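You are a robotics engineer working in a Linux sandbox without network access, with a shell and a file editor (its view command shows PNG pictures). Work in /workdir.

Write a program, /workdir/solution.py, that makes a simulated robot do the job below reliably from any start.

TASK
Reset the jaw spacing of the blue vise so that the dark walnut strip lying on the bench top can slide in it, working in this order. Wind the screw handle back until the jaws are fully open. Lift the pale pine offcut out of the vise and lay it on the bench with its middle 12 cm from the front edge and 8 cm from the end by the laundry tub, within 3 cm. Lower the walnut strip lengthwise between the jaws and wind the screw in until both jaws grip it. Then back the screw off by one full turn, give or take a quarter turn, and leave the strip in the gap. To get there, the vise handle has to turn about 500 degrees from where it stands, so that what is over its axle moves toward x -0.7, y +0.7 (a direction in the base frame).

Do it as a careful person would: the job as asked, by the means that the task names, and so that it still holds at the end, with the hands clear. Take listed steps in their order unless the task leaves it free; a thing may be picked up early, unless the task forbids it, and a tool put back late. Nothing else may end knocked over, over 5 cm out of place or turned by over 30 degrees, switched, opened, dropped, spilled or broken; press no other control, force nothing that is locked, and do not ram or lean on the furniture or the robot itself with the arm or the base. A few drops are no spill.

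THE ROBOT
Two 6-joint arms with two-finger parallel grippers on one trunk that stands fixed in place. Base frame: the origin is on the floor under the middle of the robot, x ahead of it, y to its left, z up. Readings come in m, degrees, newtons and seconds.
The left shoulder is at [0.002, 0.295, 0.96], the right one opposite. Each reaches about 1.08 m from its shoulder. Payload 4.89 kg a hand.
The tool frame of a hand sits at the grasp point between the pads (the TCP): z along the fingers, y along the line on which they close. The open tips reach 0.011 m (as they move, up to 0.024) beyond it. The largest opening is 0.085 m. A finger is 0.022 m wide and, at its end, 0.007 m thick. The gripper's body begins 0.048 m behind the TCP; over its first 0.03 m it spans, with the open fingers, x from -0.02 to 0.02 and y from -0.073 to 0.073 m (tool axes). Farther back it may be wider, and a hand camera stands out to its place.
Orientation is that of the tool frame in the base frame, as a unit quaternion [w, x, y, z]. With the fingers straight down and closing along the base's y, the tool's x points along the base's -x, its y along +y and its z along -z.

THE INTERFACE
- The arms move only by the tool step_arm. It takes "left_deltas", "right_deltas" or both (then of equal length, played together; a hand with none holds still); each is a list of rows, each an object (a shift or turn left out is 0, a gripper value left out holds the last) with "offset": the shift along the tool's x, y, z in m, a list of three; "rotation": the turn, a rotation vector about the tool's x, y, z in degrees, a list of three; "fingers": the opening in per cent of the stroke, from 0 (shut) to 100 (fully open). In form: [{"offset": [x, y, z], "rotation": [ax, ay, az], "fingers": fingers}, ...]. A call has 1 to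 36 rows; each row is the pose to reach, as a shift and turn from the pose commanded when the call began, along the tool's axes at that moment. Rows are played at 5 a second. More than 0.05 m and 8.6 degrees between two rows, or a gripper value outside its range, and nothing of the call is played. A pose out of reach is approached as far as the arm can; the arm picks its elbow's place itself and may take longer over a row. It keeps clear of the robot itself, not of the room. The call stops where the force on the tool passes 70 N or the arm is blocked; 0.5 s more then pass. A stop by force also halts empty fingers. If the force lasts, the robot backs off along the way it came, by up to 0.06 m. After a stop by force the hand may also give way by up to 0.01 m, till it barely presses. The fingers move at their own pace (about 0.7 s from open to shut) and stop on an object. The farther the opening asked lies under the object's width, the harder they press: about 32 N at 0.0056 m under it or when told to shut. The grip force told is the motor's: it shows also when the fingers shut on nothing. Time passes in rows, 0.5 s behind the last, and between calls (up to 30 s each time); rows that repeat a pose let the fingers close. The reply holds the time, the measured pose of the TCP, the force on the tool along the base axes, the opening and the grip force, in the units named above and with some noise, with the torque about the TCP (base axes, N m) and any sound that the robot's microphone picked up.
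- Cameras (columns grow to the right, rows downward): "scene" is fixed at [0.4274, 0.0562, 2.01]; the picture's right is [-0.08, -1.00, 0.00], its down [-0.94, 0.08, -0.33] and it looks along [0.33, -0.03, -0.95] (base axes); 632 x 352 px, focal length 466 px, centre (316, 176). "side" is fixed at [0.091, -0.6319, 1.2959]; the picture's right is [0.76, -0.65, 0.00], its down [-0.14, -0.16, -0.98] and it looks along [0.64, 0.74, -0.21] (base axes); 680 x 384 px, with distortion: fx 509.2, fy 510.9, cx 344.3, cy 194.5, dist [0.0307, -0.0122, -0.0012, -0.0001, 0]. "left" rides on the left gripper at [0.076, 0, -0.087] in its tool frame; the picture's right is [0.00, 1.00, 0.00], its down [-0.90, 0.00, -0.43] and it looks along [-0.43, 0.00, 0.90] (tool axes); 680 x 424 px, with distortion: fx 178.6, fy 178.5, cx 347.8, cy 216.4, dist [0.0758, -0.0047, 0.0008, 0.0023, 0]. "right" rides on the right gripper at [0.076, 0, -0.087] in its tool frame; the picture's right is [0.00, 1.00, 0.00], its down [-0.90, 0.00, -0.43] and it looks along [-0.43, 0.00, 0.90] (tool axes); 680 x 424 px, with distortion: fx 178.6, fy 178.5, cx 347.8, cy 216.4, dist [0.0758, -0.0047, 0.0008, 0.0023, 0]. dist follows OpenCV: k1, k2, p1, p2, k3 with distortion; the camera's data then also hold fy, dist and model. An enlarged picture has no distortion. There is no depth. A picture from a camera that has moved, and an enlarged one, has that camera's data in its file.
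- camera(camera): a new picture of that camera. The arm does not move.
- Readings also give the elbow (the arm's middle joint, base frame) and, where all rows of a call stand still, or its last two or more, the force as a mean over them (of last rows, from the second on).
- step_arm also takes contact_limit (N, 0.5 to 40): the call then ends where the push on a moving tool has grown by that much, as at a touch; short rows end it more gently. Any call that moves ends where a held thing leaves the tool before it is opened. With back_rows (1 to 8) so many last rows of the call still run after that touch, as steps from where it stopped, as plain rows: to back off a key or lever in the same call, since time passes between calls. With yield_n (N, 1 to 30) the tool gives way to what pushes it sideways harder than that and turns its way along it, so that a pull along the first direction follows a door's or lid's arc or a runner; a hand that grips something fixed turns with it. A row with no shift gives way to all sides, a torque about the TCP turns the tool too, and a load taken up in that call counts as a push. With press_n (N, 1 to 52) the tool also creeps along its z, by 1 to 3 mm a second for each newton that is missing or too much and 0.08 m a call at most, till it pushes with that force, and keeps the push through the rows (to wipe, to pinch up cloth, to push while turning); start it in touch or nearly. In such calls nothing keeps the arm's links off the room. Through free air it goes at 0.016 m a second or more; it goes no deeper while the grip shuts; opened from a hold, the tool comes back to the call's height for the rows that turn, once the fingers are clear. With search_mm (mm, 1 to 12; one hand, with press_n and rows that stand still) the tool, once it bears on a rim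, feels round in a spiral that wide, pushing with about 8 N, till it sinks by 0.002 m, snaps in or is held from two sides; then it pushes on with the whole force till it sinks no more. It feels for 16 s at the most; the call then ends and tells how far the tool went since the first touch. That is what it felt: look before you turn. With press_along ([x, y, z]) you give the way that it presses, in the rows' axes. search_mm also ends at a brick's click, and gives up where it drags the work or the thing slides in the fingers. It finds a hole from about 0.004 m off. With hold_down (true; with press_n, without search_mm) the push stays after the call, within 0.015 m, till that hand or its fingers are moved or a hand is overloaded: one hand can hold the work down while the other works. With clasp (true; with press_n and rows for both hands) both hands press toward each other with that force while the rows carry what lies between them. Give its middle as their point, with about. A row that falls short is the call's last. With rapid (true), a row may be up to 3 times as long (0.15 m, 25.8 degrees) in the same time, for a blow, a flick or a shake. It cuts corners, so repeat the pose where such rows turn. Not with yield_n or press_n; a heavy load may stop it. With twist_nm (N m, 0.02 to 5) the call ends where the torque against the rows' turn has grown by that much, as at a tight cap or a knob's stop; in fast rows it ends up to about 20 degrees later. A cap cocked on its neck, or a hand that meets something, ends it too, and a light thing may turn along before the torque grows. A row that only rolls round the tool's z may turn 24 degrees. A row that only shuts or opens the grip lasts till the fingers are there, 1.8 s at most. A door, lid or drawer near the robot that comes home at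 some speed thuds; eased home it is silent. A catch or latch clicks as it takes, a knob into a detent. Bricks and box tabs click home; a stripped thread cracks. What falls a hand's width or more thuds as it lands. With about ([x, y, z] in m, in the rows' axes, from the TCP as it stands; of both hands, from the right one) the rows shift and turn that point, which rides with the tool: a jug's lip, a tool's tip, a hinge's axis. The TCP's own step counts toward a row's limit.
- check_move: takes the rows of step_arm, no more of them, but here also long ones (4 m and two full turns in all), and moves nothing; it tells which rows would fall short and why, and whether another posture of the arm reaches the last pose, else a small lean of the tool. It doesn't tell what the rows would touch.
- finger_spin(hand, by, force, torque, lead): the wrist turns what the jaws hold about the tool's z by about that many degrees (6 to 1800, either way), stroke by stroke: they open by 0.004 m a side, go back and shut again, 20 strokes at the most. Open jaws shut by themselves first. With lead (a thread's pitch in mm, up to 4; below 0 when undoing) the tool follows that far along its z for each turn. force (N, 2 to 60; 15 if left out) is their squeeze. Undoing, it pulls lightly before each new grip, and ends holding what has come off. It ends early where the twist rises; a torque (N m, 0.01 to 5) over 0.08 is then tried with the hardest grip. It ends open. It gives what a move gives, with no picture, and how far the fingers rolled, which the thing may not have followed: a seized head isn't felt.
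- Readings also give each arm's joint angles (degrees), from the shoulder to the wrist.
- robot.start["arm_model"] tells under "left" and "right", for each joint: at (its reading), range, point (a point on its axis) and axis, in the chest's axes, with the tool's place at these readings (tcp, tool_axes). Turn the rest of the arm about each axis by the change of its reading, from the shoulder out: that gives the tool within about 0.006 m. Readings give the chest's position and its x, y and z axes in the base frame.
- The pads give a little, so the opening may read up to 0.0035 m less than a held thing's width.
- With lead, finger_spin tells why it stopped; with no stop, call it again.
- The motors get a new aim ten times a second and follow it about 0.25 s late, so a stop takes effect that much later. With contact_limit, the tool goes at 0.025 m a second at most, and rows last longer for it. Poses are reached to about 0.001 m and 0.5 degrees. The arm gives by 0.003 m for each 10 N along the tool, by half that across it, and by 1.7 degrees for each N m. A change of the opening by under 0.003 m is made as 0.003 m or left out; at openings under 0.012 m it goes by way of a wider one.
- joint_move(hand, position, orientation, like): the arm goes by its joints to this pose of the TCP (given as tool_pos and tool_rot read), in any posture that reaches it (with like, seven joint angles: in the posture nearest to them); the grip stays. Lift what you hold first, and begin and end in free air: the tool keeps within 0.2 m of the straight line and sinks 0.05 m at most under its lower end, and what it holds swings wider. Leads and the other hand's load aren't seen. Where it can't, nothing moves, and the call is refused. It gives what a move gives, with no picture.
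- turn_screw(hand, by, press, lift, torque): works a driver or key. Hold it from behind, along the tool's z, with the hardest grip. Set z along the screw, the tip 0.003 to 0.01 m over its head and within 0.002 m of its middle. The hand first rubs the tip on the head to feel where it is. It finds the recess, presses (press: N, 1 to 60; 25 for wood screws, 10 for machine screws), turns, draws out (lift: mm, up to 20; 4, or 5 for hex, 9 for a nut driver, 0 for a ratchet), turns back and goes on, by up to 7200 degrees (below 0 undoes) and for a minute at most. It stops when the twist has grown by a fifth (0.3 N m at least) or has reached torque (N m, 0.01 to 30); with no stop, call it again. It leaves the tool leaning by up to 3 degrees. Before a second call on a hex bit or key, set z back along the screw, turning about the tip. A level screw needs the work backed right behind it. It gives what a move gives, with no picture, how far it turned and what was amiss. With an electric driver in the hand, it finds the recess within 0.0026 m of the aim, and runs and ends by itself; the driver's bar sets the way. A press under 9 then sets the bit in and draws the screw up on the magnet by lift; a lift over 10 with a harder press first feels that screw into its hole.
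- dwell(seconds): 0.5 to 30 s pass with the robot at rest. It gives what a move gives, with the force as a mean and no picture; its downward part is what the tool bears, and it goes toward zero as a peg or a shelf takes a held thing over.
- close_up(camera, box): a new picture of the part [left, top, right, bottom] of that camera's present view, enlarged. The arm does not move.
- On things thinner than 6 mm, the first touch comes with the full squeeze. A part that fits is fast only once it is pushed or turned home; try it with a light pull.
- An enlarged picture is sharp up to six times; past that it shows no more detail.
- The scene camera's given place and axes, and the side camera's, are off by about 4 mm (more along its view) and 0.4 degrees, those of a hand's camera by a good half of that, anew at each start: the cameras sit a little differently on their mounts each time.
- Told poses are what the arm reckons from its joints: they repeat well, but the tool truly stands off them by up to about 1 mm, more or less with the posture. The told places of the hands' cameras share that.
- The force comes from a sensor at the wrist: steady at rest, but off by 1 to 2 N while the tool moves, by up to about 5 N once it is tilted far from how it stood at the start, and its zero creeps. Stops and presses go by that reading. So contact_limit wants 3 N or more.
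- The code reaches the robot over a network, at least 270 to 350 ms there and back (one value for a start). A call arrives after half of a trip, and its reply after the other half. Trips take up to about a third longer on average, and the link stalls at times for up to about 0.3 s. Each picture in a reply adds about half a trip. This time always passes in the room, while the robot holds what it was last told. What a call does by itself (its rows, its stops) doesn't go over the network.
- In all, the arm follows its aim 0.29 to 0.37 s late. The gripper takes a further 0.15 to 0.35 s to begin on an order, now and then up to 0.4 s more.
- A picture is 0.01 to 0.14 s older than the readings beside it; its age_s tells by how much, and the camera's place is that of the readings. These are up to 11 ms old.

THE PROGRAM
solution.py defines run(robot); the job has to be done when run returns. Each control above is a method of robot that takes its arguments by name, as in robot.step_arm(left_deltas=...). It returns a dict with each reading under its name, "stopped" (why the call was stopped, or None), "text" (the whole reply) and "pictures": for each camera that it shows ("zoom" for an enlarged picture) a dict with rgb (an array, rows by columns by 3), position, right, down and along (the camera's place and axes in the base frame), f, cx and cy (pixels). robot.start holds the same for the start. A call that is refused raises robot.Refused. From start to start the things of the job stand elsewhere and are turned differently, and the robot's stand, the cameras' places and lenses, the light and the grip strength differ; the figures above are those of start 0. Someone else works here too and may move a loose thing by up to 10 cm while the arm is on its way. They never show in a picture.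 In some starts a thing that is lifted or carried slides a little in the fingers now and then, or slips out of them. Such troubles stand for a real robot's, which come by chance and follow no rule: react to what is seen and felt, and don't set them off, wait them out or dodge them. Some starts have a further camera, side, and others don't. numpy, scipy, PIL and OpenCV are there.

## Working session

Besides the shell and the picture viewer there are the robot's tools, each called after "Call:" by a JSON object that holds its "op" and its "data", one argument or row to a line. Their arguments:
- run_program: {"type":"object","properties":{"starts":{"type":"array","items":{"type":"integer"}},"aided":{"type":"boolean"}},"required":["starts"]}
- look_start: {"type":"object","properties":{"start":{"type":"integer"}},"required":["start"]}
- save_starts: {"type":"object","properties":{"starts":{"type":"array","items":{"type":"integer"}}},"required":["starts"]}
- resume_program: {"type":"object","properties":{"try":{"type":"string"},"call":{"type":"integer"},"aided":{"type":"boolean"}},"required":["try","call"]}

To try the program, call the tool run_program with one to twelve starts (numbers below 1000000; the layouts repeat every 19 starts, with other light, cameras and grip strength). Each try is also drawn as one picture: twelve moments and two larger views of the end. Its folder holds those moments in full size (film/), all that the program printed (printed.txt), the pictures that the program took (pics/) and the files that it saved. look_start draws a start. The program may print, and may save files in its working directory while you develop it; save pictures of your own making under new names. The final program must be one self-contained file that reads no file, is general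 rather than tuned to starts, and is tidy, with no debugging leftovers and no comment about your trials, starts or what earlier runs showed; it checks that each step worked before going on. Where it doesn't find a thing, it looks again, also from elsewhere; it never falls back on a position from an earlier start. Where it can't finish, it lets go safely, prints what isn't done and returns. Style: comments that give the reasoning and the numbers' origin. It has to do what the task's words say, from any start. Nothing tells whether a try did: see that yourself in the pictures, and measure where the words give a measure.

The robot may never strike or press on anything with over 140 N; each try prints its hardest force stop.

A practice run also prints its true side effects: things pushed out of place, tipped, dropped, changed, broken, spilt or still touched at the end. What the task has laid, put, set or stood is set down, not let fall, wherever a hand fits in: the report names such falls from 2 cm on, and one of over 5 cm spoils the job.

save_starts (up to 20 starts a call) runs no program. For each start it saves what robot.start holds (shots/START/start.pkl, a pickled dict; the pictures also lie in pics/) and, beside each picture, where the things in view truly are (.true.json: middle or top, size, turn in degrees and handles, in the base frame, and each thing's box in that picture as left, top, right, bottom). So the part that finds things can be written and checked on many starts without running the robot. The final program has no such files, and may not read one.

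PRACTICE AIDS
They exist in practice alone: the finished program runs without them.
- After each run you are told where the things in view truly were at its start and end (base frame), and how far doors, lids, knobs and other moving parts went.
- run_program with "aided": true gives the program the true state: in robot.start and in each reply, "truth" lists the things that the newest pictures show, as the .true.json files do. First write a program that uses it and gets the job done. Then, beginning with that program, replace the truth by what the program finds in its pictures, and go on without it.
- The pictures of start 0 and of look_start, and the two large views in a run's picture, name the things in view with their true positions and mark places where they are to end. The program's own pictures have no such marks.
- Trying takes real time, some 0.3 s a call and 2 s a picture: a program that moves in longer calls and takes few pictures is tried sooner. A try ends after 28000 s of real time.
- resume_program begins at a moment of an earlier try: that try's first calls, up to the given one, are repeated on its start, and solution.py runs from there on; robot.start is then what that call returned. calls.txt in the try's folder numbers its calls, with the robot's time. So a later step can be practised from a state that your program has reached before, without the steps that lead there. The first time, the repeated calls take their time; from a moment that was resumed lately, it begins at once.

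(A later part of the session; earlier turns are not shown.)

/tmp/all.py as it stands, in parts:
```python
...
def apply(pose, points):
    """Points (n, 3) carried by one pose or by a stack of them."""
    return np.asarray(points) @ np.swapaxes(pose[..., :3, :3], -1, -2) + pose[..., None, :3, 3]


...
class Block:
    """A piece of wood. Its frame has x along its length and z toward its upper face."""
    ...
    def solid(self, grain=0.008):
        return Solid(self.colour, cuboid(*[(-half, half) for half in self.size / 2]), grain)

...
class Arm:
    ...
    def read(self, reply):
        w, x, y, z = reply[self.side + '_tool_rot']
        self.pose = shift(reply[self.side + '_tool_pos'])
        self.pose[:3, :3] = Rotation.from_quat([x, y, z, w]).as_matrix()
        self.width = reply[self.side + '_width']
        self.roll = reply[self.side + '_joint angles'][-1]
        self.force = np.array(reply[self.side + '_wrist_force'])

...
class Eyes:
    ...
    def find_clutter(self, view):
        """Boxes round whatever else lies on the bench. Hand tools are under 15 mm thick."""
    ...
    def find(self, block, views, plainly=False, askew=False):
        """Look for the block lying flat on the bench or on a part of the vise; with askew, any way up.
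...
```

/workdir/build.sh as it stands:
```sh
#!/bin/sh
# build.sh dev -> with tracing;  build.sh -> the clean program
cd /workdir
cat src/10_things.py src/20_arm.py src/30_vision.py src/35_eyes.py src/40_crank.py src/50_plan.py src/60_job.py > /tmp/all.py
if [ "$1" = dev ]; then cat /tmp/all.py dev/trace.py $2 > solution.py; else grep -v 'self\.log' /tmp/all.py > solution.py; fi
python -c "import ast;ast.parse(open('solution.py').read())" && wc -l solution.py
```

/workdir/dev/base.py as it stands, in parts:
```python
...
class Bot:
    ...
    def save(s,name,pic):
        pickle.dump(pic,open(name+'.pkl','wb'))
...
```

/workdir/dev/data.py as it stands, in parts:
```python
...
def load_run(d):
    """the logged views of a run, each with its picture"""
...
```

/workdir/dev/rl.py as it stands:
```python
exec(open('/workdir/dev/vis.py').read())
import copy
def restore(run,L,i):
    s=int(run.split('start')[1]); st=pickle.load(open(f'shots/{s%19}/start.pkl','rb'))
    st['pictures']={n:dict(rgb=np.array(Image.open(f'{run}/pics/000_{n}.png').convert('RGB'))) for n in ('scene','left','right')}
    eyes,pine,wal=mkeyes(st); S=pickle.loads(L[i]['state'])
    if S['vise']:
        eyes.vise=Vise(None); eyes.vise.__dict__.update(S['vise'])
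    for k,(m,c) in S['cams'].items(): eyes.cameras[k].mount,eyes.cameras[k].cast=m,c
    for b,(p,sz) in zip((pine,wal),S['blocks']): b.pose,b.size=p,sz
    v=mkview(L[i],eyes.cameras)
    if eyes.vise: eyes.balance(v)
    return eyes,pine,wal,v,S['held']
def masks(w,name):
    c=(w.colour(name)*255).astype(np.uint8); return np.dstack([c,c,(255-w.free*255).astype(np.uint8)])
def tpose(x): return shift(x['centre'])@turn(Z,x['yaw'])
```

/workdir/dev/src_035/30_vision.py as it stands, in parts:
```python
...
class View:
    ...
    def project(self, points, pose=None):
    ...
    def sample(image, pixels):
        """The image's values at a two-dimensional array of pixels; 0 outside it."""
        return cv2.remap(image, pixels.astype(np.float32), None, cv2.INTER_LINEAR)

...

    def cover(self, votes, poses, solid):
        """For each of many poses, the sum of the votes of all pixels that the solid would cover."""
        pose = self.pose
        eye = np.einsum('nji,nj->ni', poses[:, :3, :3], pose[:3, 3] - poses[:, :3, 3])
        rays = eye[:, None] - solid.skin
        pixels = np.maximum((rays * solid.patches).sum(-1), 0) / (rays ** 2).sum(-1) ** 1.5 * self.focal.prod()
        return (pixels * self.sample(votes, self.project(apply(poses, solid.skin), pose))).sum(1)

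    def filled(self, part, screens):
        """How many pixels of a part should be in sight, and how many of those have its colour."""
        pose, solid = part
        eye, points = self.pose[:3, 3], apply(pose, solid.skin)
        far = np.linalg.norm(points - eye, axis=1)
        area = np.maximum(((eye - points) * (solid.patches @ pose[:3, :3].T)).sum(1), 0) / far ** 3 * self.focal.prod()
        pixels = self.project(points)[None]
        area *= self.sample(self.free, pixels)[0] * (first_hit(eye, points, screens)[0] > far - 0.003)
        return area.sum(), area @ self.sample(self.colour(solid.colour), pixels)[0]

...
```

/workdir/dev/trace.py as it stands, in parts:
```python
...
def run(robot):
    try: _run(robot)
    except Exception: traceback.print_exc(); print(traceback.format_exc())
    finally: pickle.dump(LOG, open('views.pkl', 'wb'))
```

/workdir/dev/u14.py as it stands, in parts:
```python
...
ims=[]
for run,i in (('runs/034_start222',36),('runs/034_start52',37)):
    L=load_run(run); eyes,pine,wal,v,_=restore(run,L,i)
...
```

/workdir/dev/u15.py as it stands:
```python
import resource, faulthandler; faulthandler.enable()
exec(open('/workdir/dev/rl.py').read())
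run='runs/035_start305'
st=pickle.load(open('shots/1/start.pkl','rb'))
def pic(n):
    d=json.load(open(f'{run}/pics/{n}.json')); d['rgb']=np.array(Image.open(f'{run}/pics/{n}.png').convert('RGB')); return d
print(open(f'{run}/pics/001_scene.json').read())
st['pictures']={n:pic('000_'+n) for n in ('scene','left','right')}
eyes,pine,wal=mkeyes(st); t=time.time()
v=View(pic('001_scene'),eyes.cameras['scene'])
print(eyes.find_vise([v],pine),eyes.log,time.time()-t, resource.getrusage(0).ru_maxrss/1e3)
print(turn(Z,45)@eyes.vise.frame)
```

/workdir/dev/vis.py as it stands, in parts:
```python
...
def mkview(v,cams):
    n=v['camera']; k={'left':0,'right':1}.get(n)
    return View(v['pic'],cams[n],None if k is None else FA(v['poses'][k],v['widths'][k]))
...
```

View /workdir/runs/035_start305/film.png

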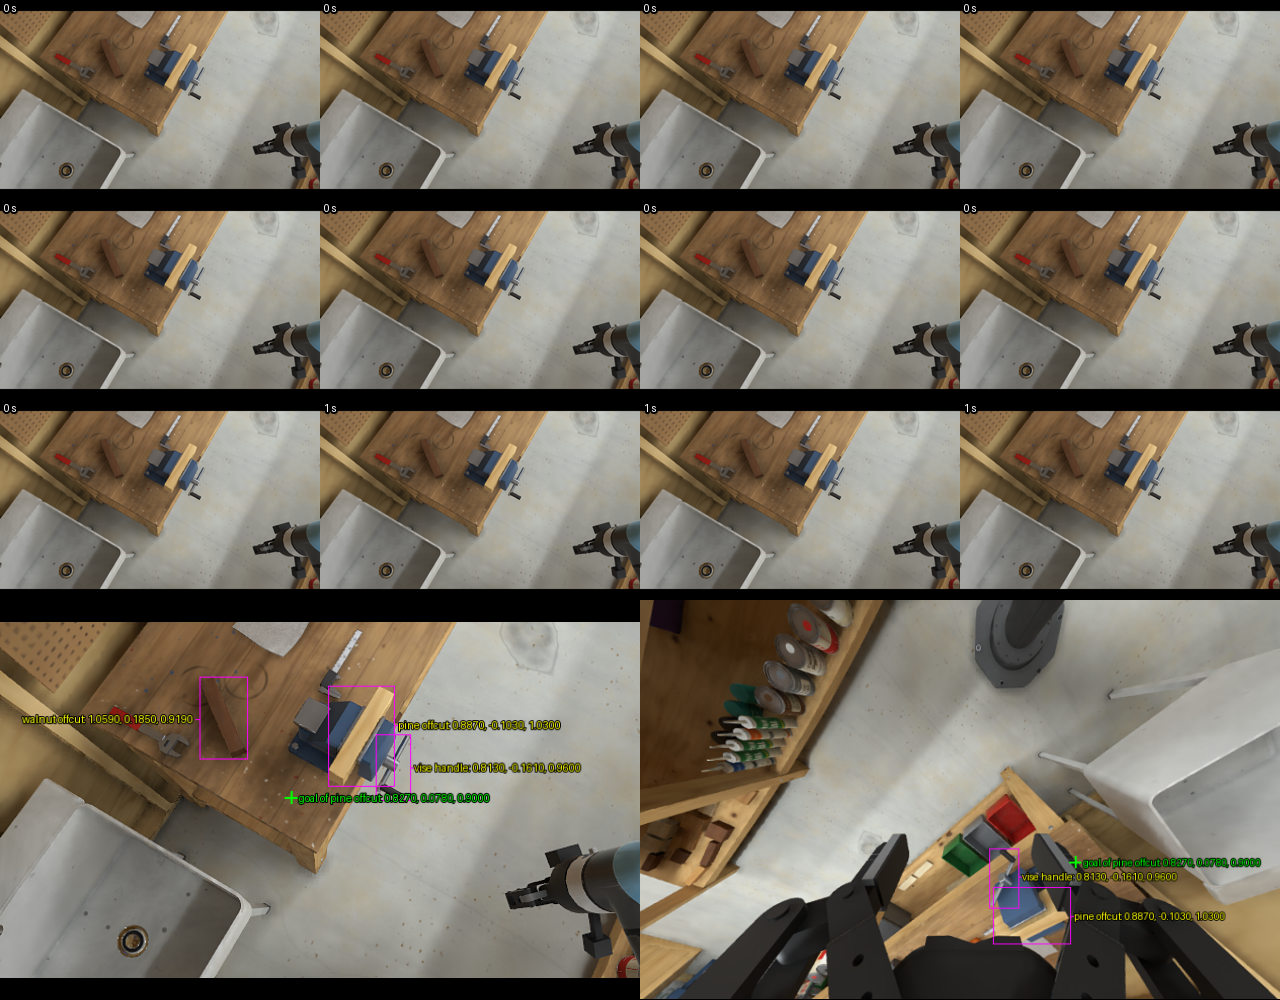

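```bash
cd /workdir && python - <<'EOF'
p='src/30_vision.py'; s=open(p).read()
old=s[s.index("    def cover(self, votes, poses, solid):"):s.index("    def filled(self")]
new='''    def cover(self, votes, poses, solid):
        """For each of many poses, the sum of the votes of all pixels that the solid would cover."""
        pose, sums = self.pose, []
        for some in np.array_split(poses, len(poses) * len(solid.skin) // 30000 + 1):       # keeps the arrays small
            eye = np.einsum('nji,nj->ni', some[:, :3, :3], pose[:3, 3] - some[:, :3, 3])
            rays = eye[:, None] - solid.skin
            pixels = np.maximum((rays * solid.patches).sum(-1), 0) / (rays ** 2).sum(-1) ** 1.5 * self.focal.prod()
            sums.append((pixels * self.sample(votes, self.project(apply(some, solid.skin), pose))).sum(1))
        return np.concatenate(sums)

'''
s=s.replace(old,new); open(p,'w').write(s)
EOF
python dev/u15.py
python - <<'EOF'
exec(open('/workdir/dev/vis.py').read())
pine=Block('pine offcut','pine',(0.22,0.038,0.06)); print(len(pine.solid().skin),len(pine.solid(0.002).skin))
EOF
cat dev/plantest2.py | head -50
```

```text
{"position": [0.5415, 0.0829, 2.03], "right": [-0.2591, -0.9659, 0.0], "down": [-0.939, 0.2519, -0.2341], "along": [0.2262, -0.0607, -0.9722], "f": 483.6, "cx": 316.0, "cy": 176.0, "age_s": 0.026}
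True [np.float64(0.71)] 1.630328893661499 111.704
[[ 1.      0.0013  0.      0.698 ]
 [-0.0013  1.      0.      0.5754]
 [ 0.      0.      1.      0.972 ]
 [ 0.      0.      0.      1.    ]]
744 11920
import pickle,json,time,sys
exec(''.join(open('/workdir/src/'+f).read() for f in('10_things.py','20_arm.py','40_crank.py','50_plan.py')))
class R: pass
CL=pickle.load(open('/workdir/dev/clutter.pkl','rb'))
def desc(pl,g,pose):
    z=g[:3,2]; sp,roll,_,_=pl.arm.solve(g[None])
    return 'dir %.0f lean %.0f roll %.0f spare %.3f x %.3f'%(np.degrees(np.arctan2(z[1],z[0])),np.degrees(np.arccos(-z[2])),roll[0],sp[0],np.linalg.solve(pose,g)[0,3])
def world(i):
    r=R(); r.start=pickle.load(open(f'/workdir/shots/{i}/start.pkl','rb'))
    T={x['name']:x for x in json.load(open(f'/workdir/shots/{i}/pics/000_scene.true.json'))['things']}
    arm=Arm(r,'left'); piv=np.array(T['vise handle']['pivot'])
    vise=Vise(shift(piv)@turn(Z,-45)@shift(0,0.1053,0)); vise.gap=0.0484; vise.front=-0.053; vise.end=-0.25; vise.clutter=CL[i]
    pine=Block('pine','pine',(0.22,0.038,0.06)); w=Block('walnut','walnut',(0.2,0.038,0.038))
    w.pose=shift(T['walnut offcut']['centre'])@turn(Z,T['walnut offcut']['yaw'])
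    pls=[Planner(arm,vise,[pine,w],m) for m in(0.003,0)]
    pine.pose=pls[0].lying(pine,vise.end+0.08,vise.front+0.12,120)
    G=[vise.frame@shift(dx,-vise.gap/2,vise.FLOOR+w.size[2]/2) for dx in(0,-0.004,-0.008,-0.012)]
    return arm,vise,pine,w,pls,G
def solve(pls,w,G):
    for name in('transfer','relay','drag'):
        for p in pls:
            a=getattr(p,name)(w,w.pose,G)
            if a: return name,p,a
    return None,None,None
if __name__=='__main__':
  N=int(sys.argv[1])
  for i in map(int,sys.argv[2:]):
    rng=np.random.default_rng(i)
    arm,vise,pine,w,pls,G=world(i); w0=w.pose; pl=pls[0]
    for k in range(N):
        t=time.time()
        while k:
            a=rng.uniform(0,6.28); d=rng.uniform(0.05,0.1); w.pose=shift(d*np.cos(a),d*np.sin(a),0)@w0
            if pl.has_room(w,w.pose,0.002): break
        L=vise.local(w.pose); s='%2d %d  x %.3f y %.3f h %.0f R %.3f'%(i,k,L[0,3],L[1,3],heading(L)%180,np.linalg.norm((w.pose[:3,3]-arm.base)[:2]))
        name,p,a=solve(pls,w,G)
        if not a: s+=' | NONE'
        elif name=='drag': s+=' | drag m%.3f '%p.margin+desc(pl,a[0],w.pose)+' steps %d'%len(a)
        else: s+=' | %s m%.3f '%(name,p.margin)+desc(pl,a[0],w.pose)+' to %s'%np.round(vise.local(a[1])[:2,3],3)
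        print(s,'%.1fs'%(time.time()-t),flush=True)
```

```bash
cd /workdir && /usr/bin/time -v python dev/plantest2.py 4 15 3 7 2>&1 | egrep "Maximum res|\|" ; python - <<'EOF'
import resource
exec(open('/workdir/dev/rl.py').read())
run='runs/034_start52'; L=load_run(run)
print(resource.getrusage(0).ru_maxrss/1e3)
eyes,pine,wal,v,_=restore(run,L,37)
vs=[mkview(L[i],eyes.cameras) for i in range(34,39)]
t=time.time(); print(eyes.find(wal,vs,askew=True),time.time()-t,resource.getrusage(0).ru_maxrss/1e3)
eyes.find_clutter(vs[-1]); print(resource.getrusage(0).ru_maxrss/1e3)
EOF
sed -i "s/    finally: pickle.dump(LOG, open('views.pkl', 'wb'))/    finally: pickle.dump(LOG, open('views.pkl', 'wb')); import resource; print('peak MB', resource.getrusage(0).ru_maxrss \/ 1e3, 'cpu', time.process_time())/" dev/trace.py; tail -3 dev/trace.py
```

```text
135.432
True 9.128945350646973 206.608
206.608
    try: _run(robot)
    except Exception: traceback.print_exc(); print(traceback.format_exc())
    finally: pickle.dump(LOG, open('views.pkl', 'wb')); import resource; print('peak MB', resource.getrusage(0).ru_maxrss / 1e3, 'cpu', time.process_time())
```

```bash
cd /workdir && python - <<'EOF'
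import resource,sys
sys.argv=['x','4','15','3','7']
__name__='__main__'
exec(open('/workdir/dev/plantest2.py').read())
print(resource.getrusage(0).ru_maxrss/1e3)
EOF
cat runs/035_start300/calls.txt | awk '{print $NF}' | sort | uniq -c; grep -n camera runs/035_start300/calls.txt | tr '\n' ';'
```

```text
15 0  x -0.078 y 0.277 h 136 R 1.015 | drag m0.003 dir -20 lean 30 roll 162 spare 0.023 x 0.081 steps 7 0.4s
15 1  x -0.129 y 0.287 h 136 R 0.976 | drag m0.003 dir -18 lean 30 roll 162 spare 0.059 x 0.081 steps 7 0.3s
15 2  x -0.097 y 0.222 h 136 R 0.972 | drag m0.003 dir -22 lean 30 roll 162 spare 0.069 x 0.081 steps 7 0.3s
15 3  x -0.041 y 0.221 h 136 R 1.021 | drag m0.003 dir -24 lean 30 roll 162 spare 0.022 x 0.081 steps 7 0.3s
 3 0  x -0.094 y 0.311 h 19 R 1.019 | transfer m0.003 dir -26 lean 20 roll -23 spare 0.036 x -0.072 to [-0.012 -0.024] 0.1s
 3 1  x -0.079 y 0.371 h 19 R 1.064 | transfer m0.003 dir -26 lean 30 roll 155 spare 0.033 x -0.080 to [-0.008 -0.024] 0.0s
 3 2  x -0.023 y 0.276 h 19 R 1.061 | transfer m0.003 dir -26 lean 30 roll 162 spare 0.040 x -0.080 to [-0.008 -0.024] 0.0s
 3 3  x -0.080 y 0.381 h 19 R 1.069 | transfer m0.003 dir -26 lean 35 roll 155 spare 0.043 x -0.080 to [-0.008 -0.024] 0.0s
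 7 0  x -0.056 y 0.238 h 2 R 1.015 | transfer m0.003 dir -43 lean 20 roll 142 spare 0.039 x -0.086 to [ 0.    -0.024] 0.0s
 7 1  x -0.006 y 0.202 h 2 R 1.044 | transfer m0.003 dir -43 lean 30 roll 147 spare 0.044 x -0.080 to [-0.008 -0.024] 0.0s
 7 2  x -0.139 y 0.280 h 2 R 0.964 | transfer m0.003 dir -43 lean 20 roll -43 spare 0.071 x -0.072 to [-0.012 -0.024] 0.1s
 7 3  x 0.006 y 0.304 h 2 R 1.101 | transfer m0.003 dir -43 lean 55 roll 150 spare 0.033 x -0.080 to [-0.012 -0.024] 0.0s
91.732
     40 camera
    163 step_arm
1:1 0.3 s camera;3:3 8.0 s camera;5:5 13.0 s camera;7:7 16.0 s camera;11:11 29.2 s camera;14:14 36.8 s camera;16:16 41.3 s camera;19:19 49.0 s camera;48:48 126.4 s camera;50:50 131.0 s camera;52:52 133.7 s camera;56:56 143.3 s camera;63:63 172.1 s camera;65:65 181.3 s camera;68:68 193.0 s camera;71:71 205.8 s camera;73:73 216.8 s camera;76:76 253.9 s camera;78:78 264.0 s camera;80:80 273.9 s camera;83:83 286.8 s camera;85:85 296.2 s camera;87:87 326.2 s camera;89:89 328.4 s camera;93:93 336.9 s camera;97:97 349.7 s camera;104:104 365.4 s camera;106:106 372.3 s camera;108:108 378.5 s camera;110:110 385.2 s camera;116:116 399.8 s camera;118:118 406.0 s camera;120:120 408.4 s camera;124:124 418.8 s camera;128:128 427.1 s camera;134:134 442.5 s camera;191:191 580.2 s camera;194:194 587.7 s camera;196:196 592.1 s camera;201:201 607.8 s camera;
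```

View /workdir/runs/035_start300/film.png

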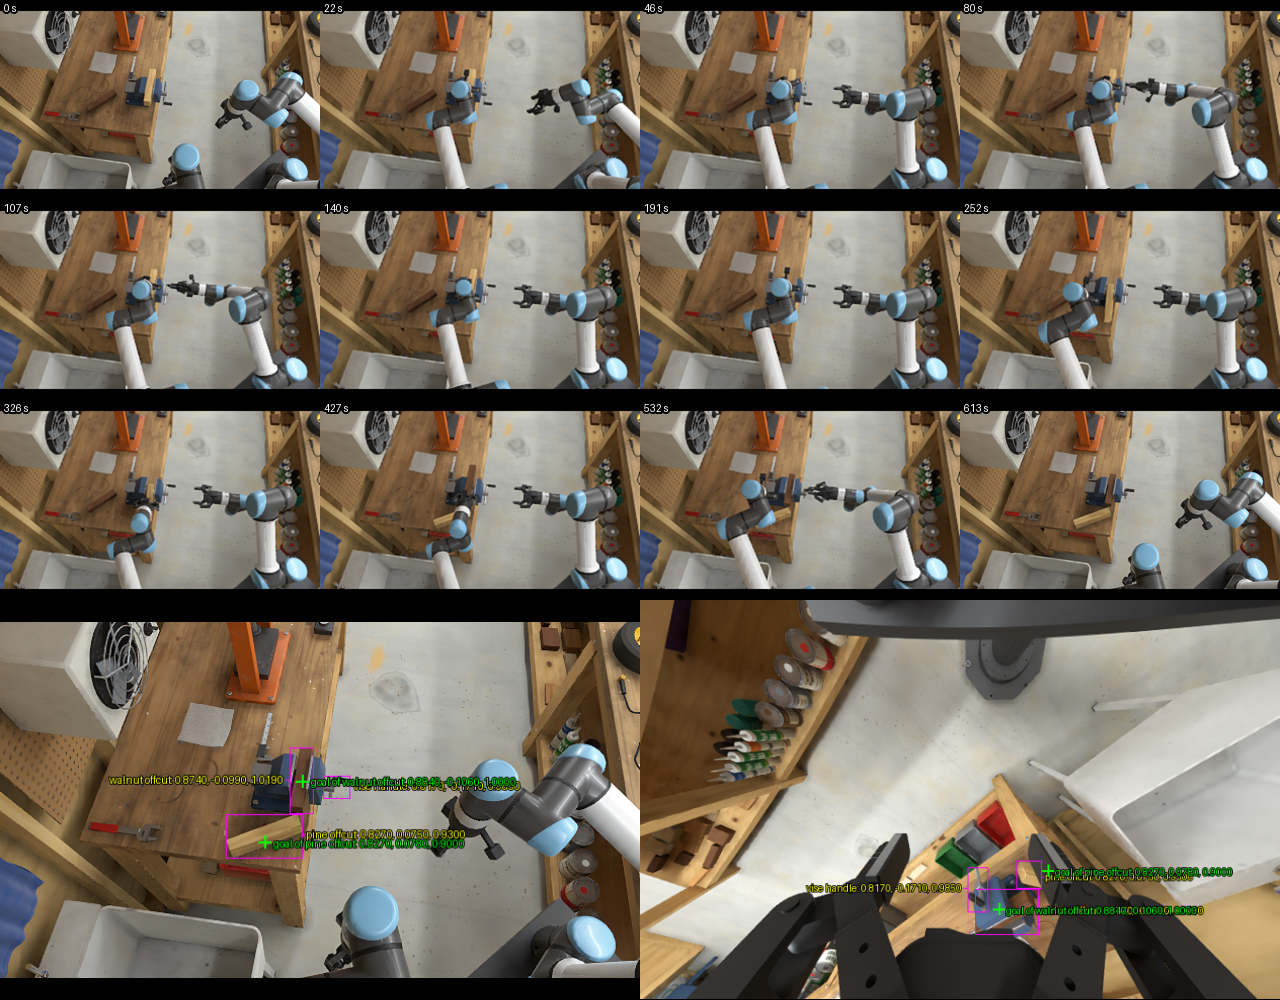

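```bash
cd /workdir && ls runs/035_start300/pics/*.png | sed 's/.*\///' | tr '\n' ' '; sed -n 48,100p runs/035_start300/calls.txt | tr '\n' ';'; python - <<'EOF'
from PIL import Image, ImageDraw
import glob
fs=sorted(glob.glob('/workdir/runs/035_start300/pics/*.png'))
fs=[f for f in fs if not f.split('/')[-1].startswith('000')][8:26]
W,H=453,283
m=Image.new('RGB',(W*4,H*5))
for i,f in enumerate(fs):
    im=Image.open(f).convert('RGB').resize((W,H)); ImageDraw.Draw(im).text((4,4),f.split('/')[-1],fill=(0,255,0)); m.paste(im,((i%4)*W,(i//4)*H))
m.save('/workdir/dev/a.png')
EOF
```

```text
000_left.png 000_right.png 000_scene.png 000_side.png 001_scene.png 004_left.png 007_left.png 009_left.png 015_right.png 019_right.png 022_right.png 026_left.png 066_left.png 068_left.png 071_left.png 076_left.png 085_left.png 088_left.png 092_left.png 096_left.png 099_scene.png 103_left.png 105_left.png 108_left.png 111_left.png 114_scene.png 117_left.png 119_left.png 123_left.png 128_left.png 136_left.png 138_left.png 140_left.png 143_left.png 149_left.png 152_left.png 154_left.png 158_left.png 162_left.png 169_left.png 231_right.png 234_right.png 237_right.png 242_scene.png 48 126.4 s camera;49 130.7 s step_arm;50 131.0 s camera;51 133.4 s step_arm;52 133.7 s camera;53 137.5 s step_arm;54 140.0 s step_arm;55 143.0 s step_arm;56 143.3 s camera;57 146.9 s step_arm;58 161.2 s step_arm;59 164.5 s step_arm;60 166.3 s step_arm;61 168.8 s step_arm;62 171.8 s step_arm;63 172.1 s camera;64 180.9 s step_arm;65 181.3 s camera;66 191.3 s step_arm;67 192.6 s step_arm;68 193.0 s camera;69 202.5 s step_arm;70 205.5 s step_arm;71 205.8 s camera;72 216.5 s step_arm;73 216.8 s camera;74 251.9 s step_arm;75 253.5 s step_arm;76 253.9 s camera;77 263.6 s step_arm;78 264.0 s camera;79 273.6 s step_arm;80 273.9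 s camera;81 284.2 s step_arm;82 286.4 s step_arm;83 286.8 s camera;84 295.9 s step_arm;85 296.2 s camera;86 325.8 s step_arm;87 326.2 s camera;88 327.9 s step_arm;89 328.4 s camera;90 331.6 s step_arm;91 333.6 s step_arm;92 336.5 s step_arm;93 336.9 s camera;94 340.3 s step_arm;95 345.3 s step_arm;96 349.4 s step_arm;97 349.7 s camera;98 352.2 s step_arm;99 355.5 s step_arm;100 356.8 s step_arm;
```

View /workdir/dev/a.png

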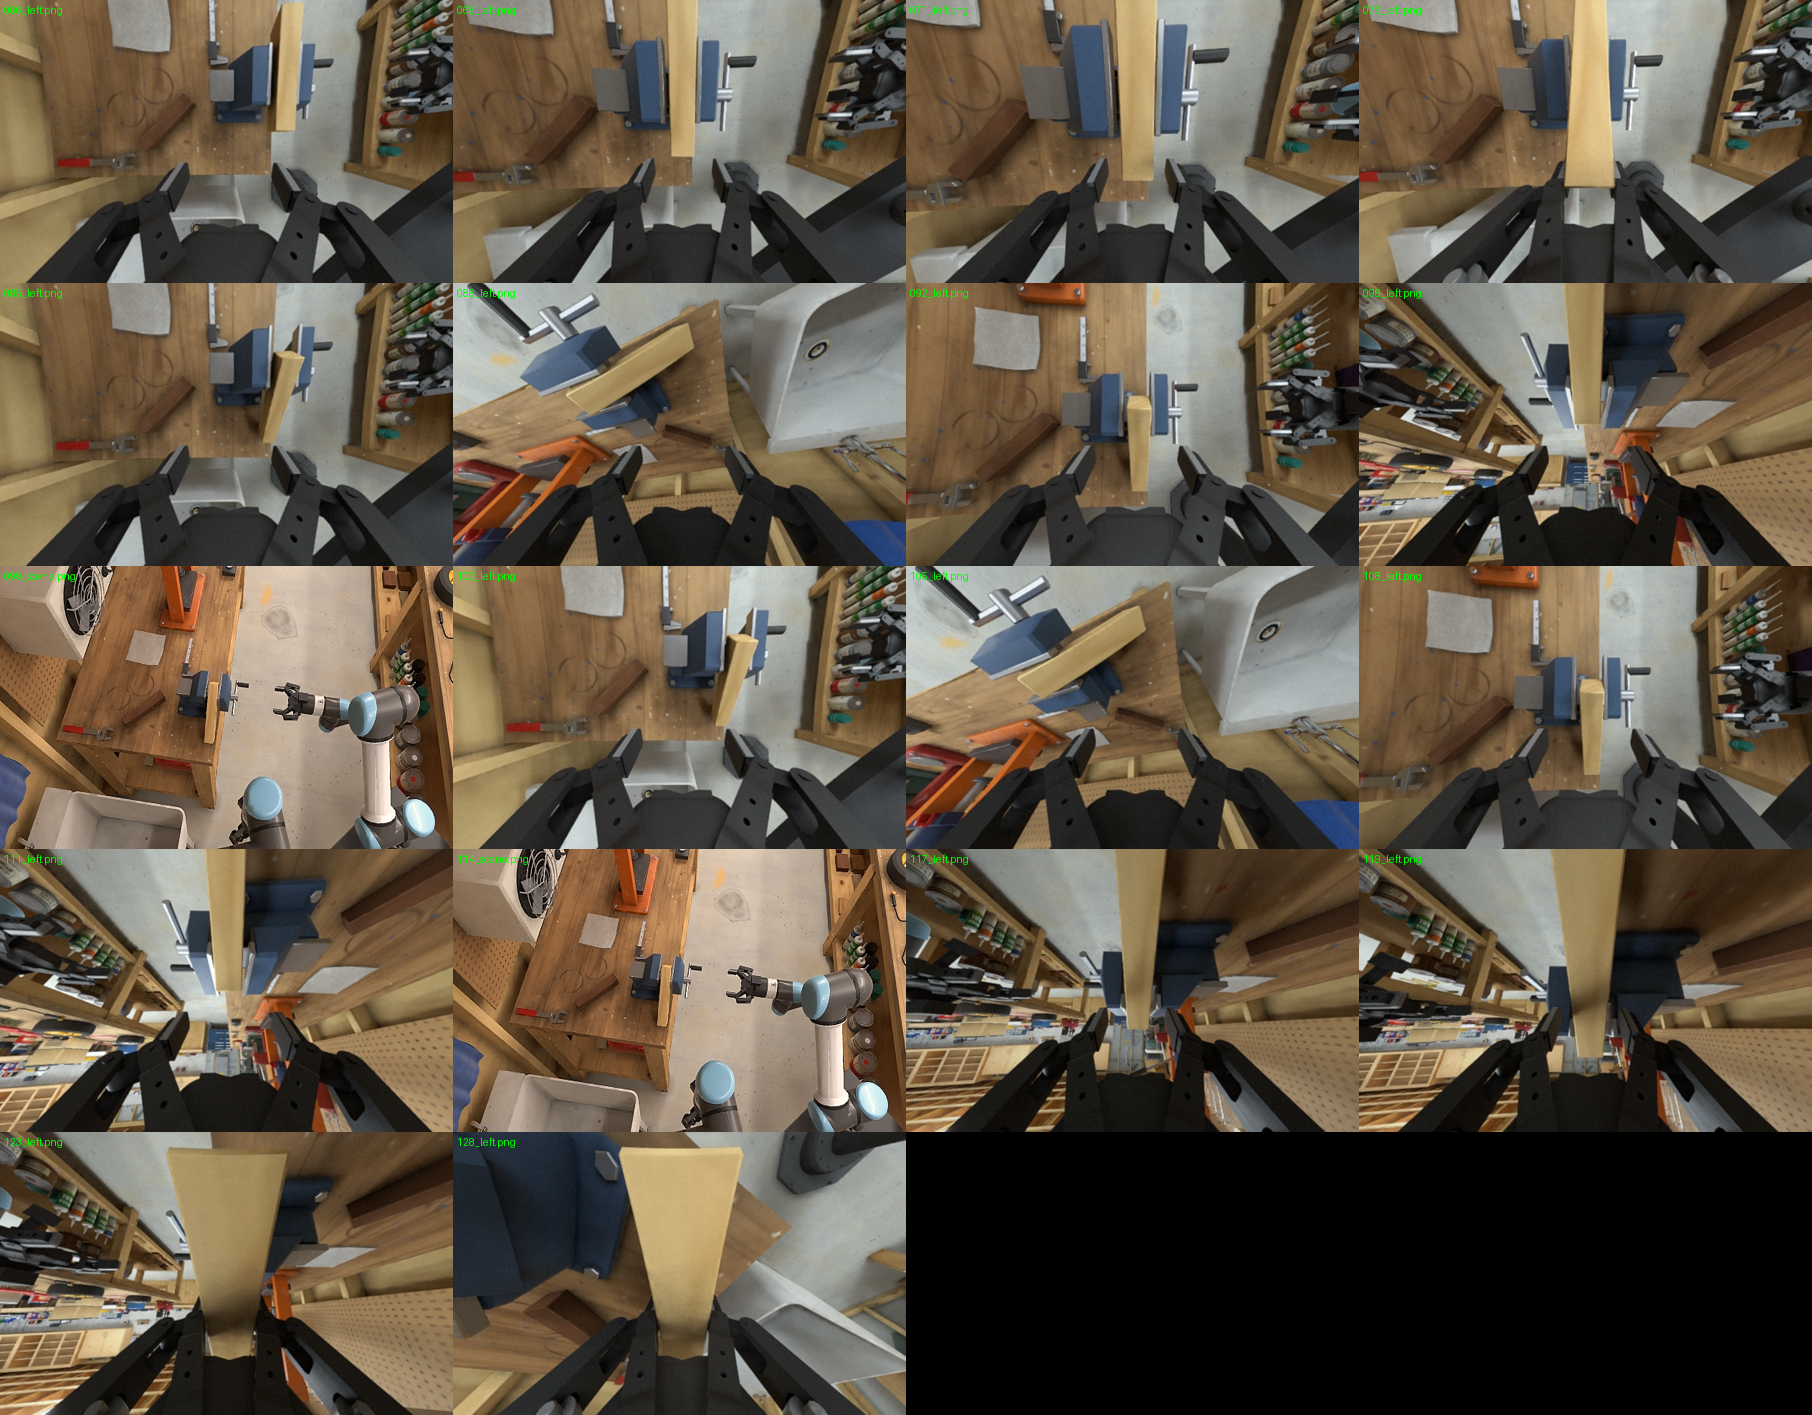

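```bash
cd /workdir && ./build.sh dev
```

```text
1792 solution.py
```

Call:
{"op": "run_program", "data": {
  "starts": [300],
  "aided": true
}}

```text
start 300: the program ran to its end; ended at 475 s after 184 calls; force stops 0; side effects: none; picture: runs/036_start300/film.png
truly, at the start (base frame, m): vise handle middle [0.813, -0.161, 0.96], turned to 499.8 degrees (shut 0.0, open 2820.0); pine offcut middle [0.887, -0.103, 1.03], turned 135.0 degrees; machine bench front top [1.86, -0.969, 0.9], turned 135.0 degrees; walnut offcut middle [1.041, 0.161, 0.919], turned 91.0 degrees
truly, at the end (base frame, m): vise handle middle [0.817, -0.171, 0.985], turned to 264.6 degrees (shut 0.0, open 2820.0); pine offcut middle [0.827, 0.075, 0.93], turned 75.0 degrees; machine bench front top [1.86, -0.969, 0.9], turned 135.0 degrees; walnut offcut middle [0.878, -0.102, 1.019], turned 135.0 degrees; vise jaws top [0.884, -0.106, 1.0], turned -45.0 degrees
truly, parts that move: vise handle turns from 0 (shut) to 2820 (open) degrees: 499.8 at the start, -0 to 623.8 on the way, 264.6 at the end; vise jaw slides from 0 (shut) to 47 (open) mm: 8.3 at the start, -0 to 10.4 on the way, 4.4 at the end; second caliper slider slides from 0 (shut) to 130 (open) mm: -0 at the start, -0 to -0 on the way, -0 at the end; air filter fan turns from 0 (shut) to 360 (open) degrees: -0 at the start, -0 to -0 on the way, -0 at the end; third adjustable wrench jaw slides from 0 (shut) to 27 (open) mm: 0 at the start, 0 to 0 on the way, 0 at the end
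find pine False [[0, -0.04, 0.12], [0, 0.06, 0.0], [0, 0.065, 0.0], [0, 0.11, 0.03], [90, -0.051, 0.0], [90, 0.049, 0.0], [90, 0.054, 0.0], [90, 0.099, 0.0]] 2.1s
   [21] find walnut False [[0, -0.051, 0.64], [0, 0.049, 0.0], [0, 0.054, 0.0], [0, 0.099, 0.0]] 1.1s
   [22] find pine (-0.168 0.064 -0.040 h-59.8 p-0.0) ERR [  1.0  -0.0  -1.5] [  0.0  -0.0   0.2] tilt 0 [[0, -0.04, 0.98]] 0.5s
   [22] find walnut (-0.127 0.266 -0.051 h-39.0 p-0.0) ERR [  0.7  -0.7  -1.5] [  0.0  -0.0   0.0] tilt 0 [[0, -0.051, 0.85]] 0.4s
   [22] find walnut (-0.127 0.267 -0.051 h-39.3 p0.0) ERR [  0.2  -0.2  -1.5] [  0.0   0.0  -0.3] tilt 0 [[0, -0.051, 0.84], [0, 0.049, 0.0], [0, 0.054, 0.0], [0, 0.099, 0.0], [0, 0.03, 0.86]] 7.4s
   [23] find walnut (-0.128 0.266 -0.051 h-38.3 p0.0) ERR [  0.3  -1.4  -1.5] [  0.0   0.0   0.6] tilt 0 [[0, -0.051, 0.81]] 0.4s
   [24] find walnut (-0.127 0.266 -0.051 h-38.6 p-0.0) ERR [  1.4  -0.6  -1.5] [ -0.0  -0.0   0.4] tilt 0 [[0, -0.051, 0.87]] 0.4s
 pick walnut True width 0.0381 grip [-80.0   1.5  10.0] [155.5  -1.4  89.8]
   [25] slip walnut [0. 0.] (-0.180 0.231 0.158 h-38.3 p0.3) ERR [ -1.2   0.5  -1.2] [ -0.1   0.3   0.7] tilt 0 [["slip", 0.91, 0.91, 20]] 0.8s
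   [26] slip walnut [0. 0.] (-0.008 -0.026 0.147 h-0.2 p-0.4) ERR [ -0.7   0.5  -1.8] [ -0.1  -0.4  -0.3] tilt 1 [["slip", 0.95, 0.95, 21]] 0.9s
 carry (-0.008 -0.024 0.049 h-0.0 p-0.0) 1.9s
 lower True [ -0.8   0.7   0.1] [  0.0  -0.8   0.3]
 put True
   [27] find pine (-0.169 0.064 -0.040 h-60.1 p-0.0) ERR [  0.7  -0.7  -1.5] [  0.0  -0.0  -0.2] tilt 0 [[0, -0.04, 0.72]] 0.6s
   [27] find walnut (-0.008 -0.025 0.049 h-0.3 p0.0) ERR [ -0.7  -0.6  -1.5] [ -0.0   0.0  -0.3] tilt 0 [[0, 0.049, 0.83]] 0.5s
== clamp
 take True width 0.0166 force [-0.7 -0.5 -2. ]
   stop right stopped in row 4 (right hand): the force on the tool changed by as much as was asked; the commanded pose now lies on the row's line, as far along as the tool got
   blocked? True -264.3
 wind blocked uvz 0.7001 0.5727 0.9685 h -0.03 gap 38.5 ang -264.3
== back_off
 take True width 0.0166 force [-3.5  2.5 -2.5]
 wind there uvz 0.7001 0.5727 0.9685 h -0.03 gap 44.5 ang 95.3
 knob True 95.3
== review
== stand_down
   [31] find pine (-0.168 0.064 -0.040 h-59.8 p0.0) ERR [  1.1  -0.1  -1.5] [  0.0   0.0   0.2] tilt 0 [[0, -0.04, 0.96]] 0.5s
   [31] find walnut (-0.008 -0.025 0.049 h-0.9 p-0.0) ERR [ -0.9  -0.9  -1.5] [  0.0  -0.0  -0.9] tilt 0 [[0, 0.049, 0.89]] 0.3s
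== stand_down
peak MB 186.744 cpu 34.996469308
```

```bash
cd /workdir && sed -n 1,60p runs/036_start300/printed.txt; sed -n 48,70p runs/036_start300/calls.txt | tr '\n' ';'
```

```text
== survey
 find_vise True [0.75] 1.1s
 measure 4 0.69 uvz 0.7003 0.5739 0.9660 h 0.06 gap 40.5 ang 0.4 [[0.0, 0.0, 0.0], [0.0, 0.0, 0.0], [0.0, 0.0, 0.0]] 0.3s
 knob True -143.6
 measure 8 0.78 uvz 0.7000 0.5726 0.9685 h 0.00 gap 40.6 ang -139.8 [[0.5, 0.8, -0.9], [1.1, 0.2, -3.2], [-1.5, -1.1, -1.1]] 0.6s
 knob True -139.8
 measure 8 0.78 uvz 0.7001 0.5727 0.9685 h -0.03 gap 40.6 ang -139.7 [[0.5, 0.8, -0.6], [1.1, 0.2, -3.2], [-1.5, -1.0, -1.1]] 0.8s
 bench True -0.055 -0.249 [0.003, 0.002, 0.0]
   [7] find walnut (-0.079 0.277 -0.051 h-44.1 p0.0) ERR [ -0.1  -1.0  -1.5] [  0.0   0.0  -0.1] tilt 0 [[0, -0.051, 0.85]] 0.4s
 clutter 3
== open_vise
 take True width 0.0166 force [-2.4 -0.1 -1.8]
   stop right stopped in row 8 (right hand): the force on the tool changed by as much as was asked; the commanded pose now lies on the row's line, as far along as the tool got
   blocked? True 360.7
 wind blocked uvz 0.7001 0.5727 0.9685 h -0.03 gap 48.9 ang 360.7
== lay_pine
   [8] find pine (0.000 -0.027 0.060 h-0.7 p0.0) ERR [  0.3  -0.5  -1.5] [ -0.0   0.0  -0.7] tilt 0 [[0, 0.06, 0.83]] 0.5s
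   [8] find walnut (-0.078 0.277 -0.051 h-43.9 p-0.0) ERR [  0.7  -0.2  -1.5] [  0.0  -0.0   0.1] tilt 0 [[0, -0.051, 0.86]] 0.4s
   [9] find pine (0.001 -0.028 0.060 h-0.1 p0.0) ERR [  0.7  -1.7  -1.5] [  0.0   0.0  -0.1] tilt 0 [[0, 0.06, 0.92]] 0.5s
   [10] find pine (0.001 -0.028 0.060 h-0.3 p0.0) ERR [  0.8  -1.6  -1.5] [  0.0   0.0  -0.3] tilt 0 [[0, 0.06, 0.91]] 0.5s
 pick pine True width 0.0381 grip [-90.0  -1.8   8.0] [  0.7 165.0  -0.5]
   [11] slip pine [0. 0.] (-0.017 -0.028 0.159 h-0.1 p0.1) ERR [ -0.4   0.1  -1.1] [  0.4   0.1  -0.2] tilt 0 [["slip", 0.76, 0.76, 47]] 1.9s
   [12] slip pine [0. 0.] (-0.167 0.066 0.025 h-60.1 p-0.7) ERR [  0.3   0.1  29.3] [  0.1  -0.7  -0.2] tilt 19 [["slip", 0.58, 0.58, 24]] 1.0s
 carry (-0.169 0.065 -0.040 h-60.0 p-0.0) 3.1s
   stop left stopped in row 14 (left hand): the force on the tool changed by as much as was asked; the commanded pose now lies on the row's line, as far along as the tool got
 lower True [ -0.2  -0.0   1.1] [  0.0   0.1  -0.1]
 put True
   [13] find pine (-0.169 0.064 -0.040 h-60.1 p-0.0) ERR [  0.6  -0.8  -1.5] [ -0.0  -0.0  -0.2] tilt 0 [[0, -0.04, 0.71]] 0.5s
   [13] find walnut (-0.077 0.276 -0.051 h-43.8 p-0.0) ERR [  1.8  -0.5  -1.5] [  0.0  -0.0   0.2] tilt 0 [[0, -0.051, 0.91]] 0.4s
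== seat_walnut
   [14] find pine (-0.168 0.064 -0.040 h-60.1 p-0.0) ERR [  0.6  -0.4  -1.5] [ -0.0  -0.0  -0.2] tilt 0 [[0, -0.04, 0.73]] 0.5s
   [14] find walnut (-0.078 0.277 -0.051 h-44.1 p-0.0) ERR [  0.5  -0.1  -1.5] [  0.0  -0.0  -0.1] tilt 0 [[0, -0.051, 0.92]] 0.4s
   [15] find walnut (-0.079 0.276 -0.051 h-43.5 p0.0) ERR [  0.2  -1.3  -1.5] [  0.0   0.0   0.5] tilt 0 [[0, -0.051, 0.95]] 0.4s
   stop left stopped in row 8 (left hand): the force on the tool changed by as much as was asked; the commanded pose now lies on the row's line, as far along as the tool got
 draw_in
   [16] find pine False [[0, -0.04, 0.67], [0, 0.06, 0.0], [0, 0.065, 0.0], [0, 0.11, 0.0], [90, -0.051, 0.61], [90, 0.049, 0.0], [90, 0.054, 0.0], [90, 0.099, 0.0]] 1.1s
   [16] find walnut (-0.126 0.266 -0.051 h-38.8 p-0.0) ERR [  1.4  -0.3  -1.5] [  0.0  -0.0   0.2] tilt 0 [[0, -0.051, 0.91]] 0.4s
   [17] find walnut False [[0, -0.051, 0.3], [0, 0.049, 0.0], [0, 0.054, 0.0], [0, 0.099, 0.0]] 0.5s
 pick walnut False width 0.0622 grip [-80.0   0.0  10.0] [ -0.0 115.0   0.0]
   [18] find pine (-0.169 0.064 -0.040 h-60.1 p-0.0) ERR [  0.7  -0.9  -1.5] [ -0.0  -0.0  -0.1] tilt 0 [[0, -0.04, 0.74]] 0.6s
   [18] find walnut (-0.126 0.266 -0.051 h-38.9 p-0.0) ERR [  1.6  -0.4  -1.5] [  0.0  -0.0   0.1] tilt 0 [[0, -0.051, 0.93]] 0.5s
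   [19] find pine (-0.168 0.064 -0.040 h-60.0 p-0.0) ERR [  0.7  -0.6  -1.5] [  0.0  -0.0  -0.0] tilt 0 [[0, -0.04, 0.95]] 0.6s
   [19] find walnut (-0.126 0.268 -0.051 h-39.5 p-0.0) ERR [  0.5   0.9  -1.5] [ -0.0  -0.0  -0.5] tilt 0 [[0, -0.051, 0.82]] 0.4s
   [20] find pine (-0.169 0.065 -0.040 h-60.2 p-0.0) ERR [  0.2  -0.5  -1.5] [ -0.0  -0.0  -0.2] tilt 0 [[0, -0.04, 0.86]] 0.6s
   [20] find walnut (-0.127 0.267 -0.051 h-39.3 p-0.0) ERR [  0.0   0.3  -1.5] [  0.0  -0.0  -0.3] tilt 0 [[0, -0.051, 0.85]] 0.4s
   [21] find pine False [[0, -0.04, 0.12], [0, 0.06, 0.0], [0, 0.065, 0.0], [0, 0.11, 0.03], [90, -0.051, 0.0], [90, 0.049, 0.0], [90, 0.054, 0.0], [90, 0.099, 0.0]] 2.1s
   [21] find walnut False [[0, -0.051, 0.64], [0, 0.049, 0.0], [0, 0.054, 0.0], [0, 0.099, 0.0]] 1.1s
   [22] find pine (-0.168 0.064 -0.040 h-59.8 p-0.0) ERR [  1.0  -0.0  -1.5] [  0.0  -0.0   0.2] tilt 0 [[0, -0.04, 0.98]] 0.5s
   [22] find walnut (-0.127 0.266 -0.051 h-39.0 p-0.0) ERR [  0.7  -0.7  -1.5] [  0.0  -0.0   0.0] tilt 0 [[0, -0.051, 0.85]] 0.4s
   [22] find walnut (-0.127 0.267 -0.051 h-39.3 p0.0) ERR [  0.2  -0.2  -1.5] [  0.0   0.0  -0.3] tilt 0 [[0, -0.051, 0.84], [0, 0.049, 0.0], [0, 0.054, 0.0], [0, 0.099, 0.0], [0, 0.03, 0.86]] 7.4s
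   [23] find walnut (-0.128 0.266 -0.051 h-38.3 p0.0) ERR [  0.3  -1.4  -1.5] [  0.0   0.0   0.6] tilt 0 [[0, -0.051, 0.81]] 0.4s
   [24] find walnut (-0.127 0.266 -0.051 h-38.6 p-0.0) ERR [  1.4  -0.6  -1.5] [ -0.0  -0.0   0.4] tilt 0 [[0, -0.051, 0.87]] 0.4s
 pick walnut True width 0.0381 grip [-80.0   1.5  10.0] [155.5  -1.4  89.8]
   [25] slip walnut [0. 0.] (-0.180 0.231 0.158 h-38.3 p0.3) ERR [ -1.2   0.5  -1.2] [ -0.1   0.3   0.7] tilt 0 [["slip", 0.91, 0.91, 20]] 0.8s
   [26] slip walnut [0. 0.] (-0.008 -0.026 0.147 h-0.2 p-0.4) ERR [ -0.7   0.5  -1.8] [ -0.1  -0.4  -0.3] tilt 1 [["slip", 0.95, 0.95, 21]] 0.9s
 carry (-0.008 -0.024 0.049 h-0.0 p-0.0) 1.9s
 lower True [ -0.8   0.7   0.1] [  0.0  -0.8   0.3]
 put True
   [27] find pine (-0.169 0.064 -0.040 h-60.1 p-0.0) ERR [  0.7  -0.7  -1.5] [  0.0  -0.0  -0.2] tilt 0 [[0, -0.04, 0.72]] 0.6s
   [27] find walnut (-0.008 -0.025 0.049 h-0.3 p0.0) ERR [ -0.7  -0.6  -1.5] [ -0.0   0.0  -0.3] tilt 0 [[0, 0.049, 0.83]] 0.5s
48 125.0 s step_arm;49 125.3 s camera;50 132.0 s step_arm;51 134.4 s step_arm;52 134.7 s camera;53 136.9 s step_arm;54 137.2 s camera;55 141.0 s step_arm;56 143.6 s step_arm;57 146.2 s step_arm;58 146.6 s camera;59 149.7 s step_arm;60 154.7 s step_arm;61 156.3 s step_arm;62 156.6 s camera;63 159.0 s step_arm;64 162.9 s step_arm;65 164.3 s step_arm;66 166.0 s step_arm;67 168.6 s step_arm;68 174.0 s step_arm;69 178.0 s step_arm;70 178.3 s camera;
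```

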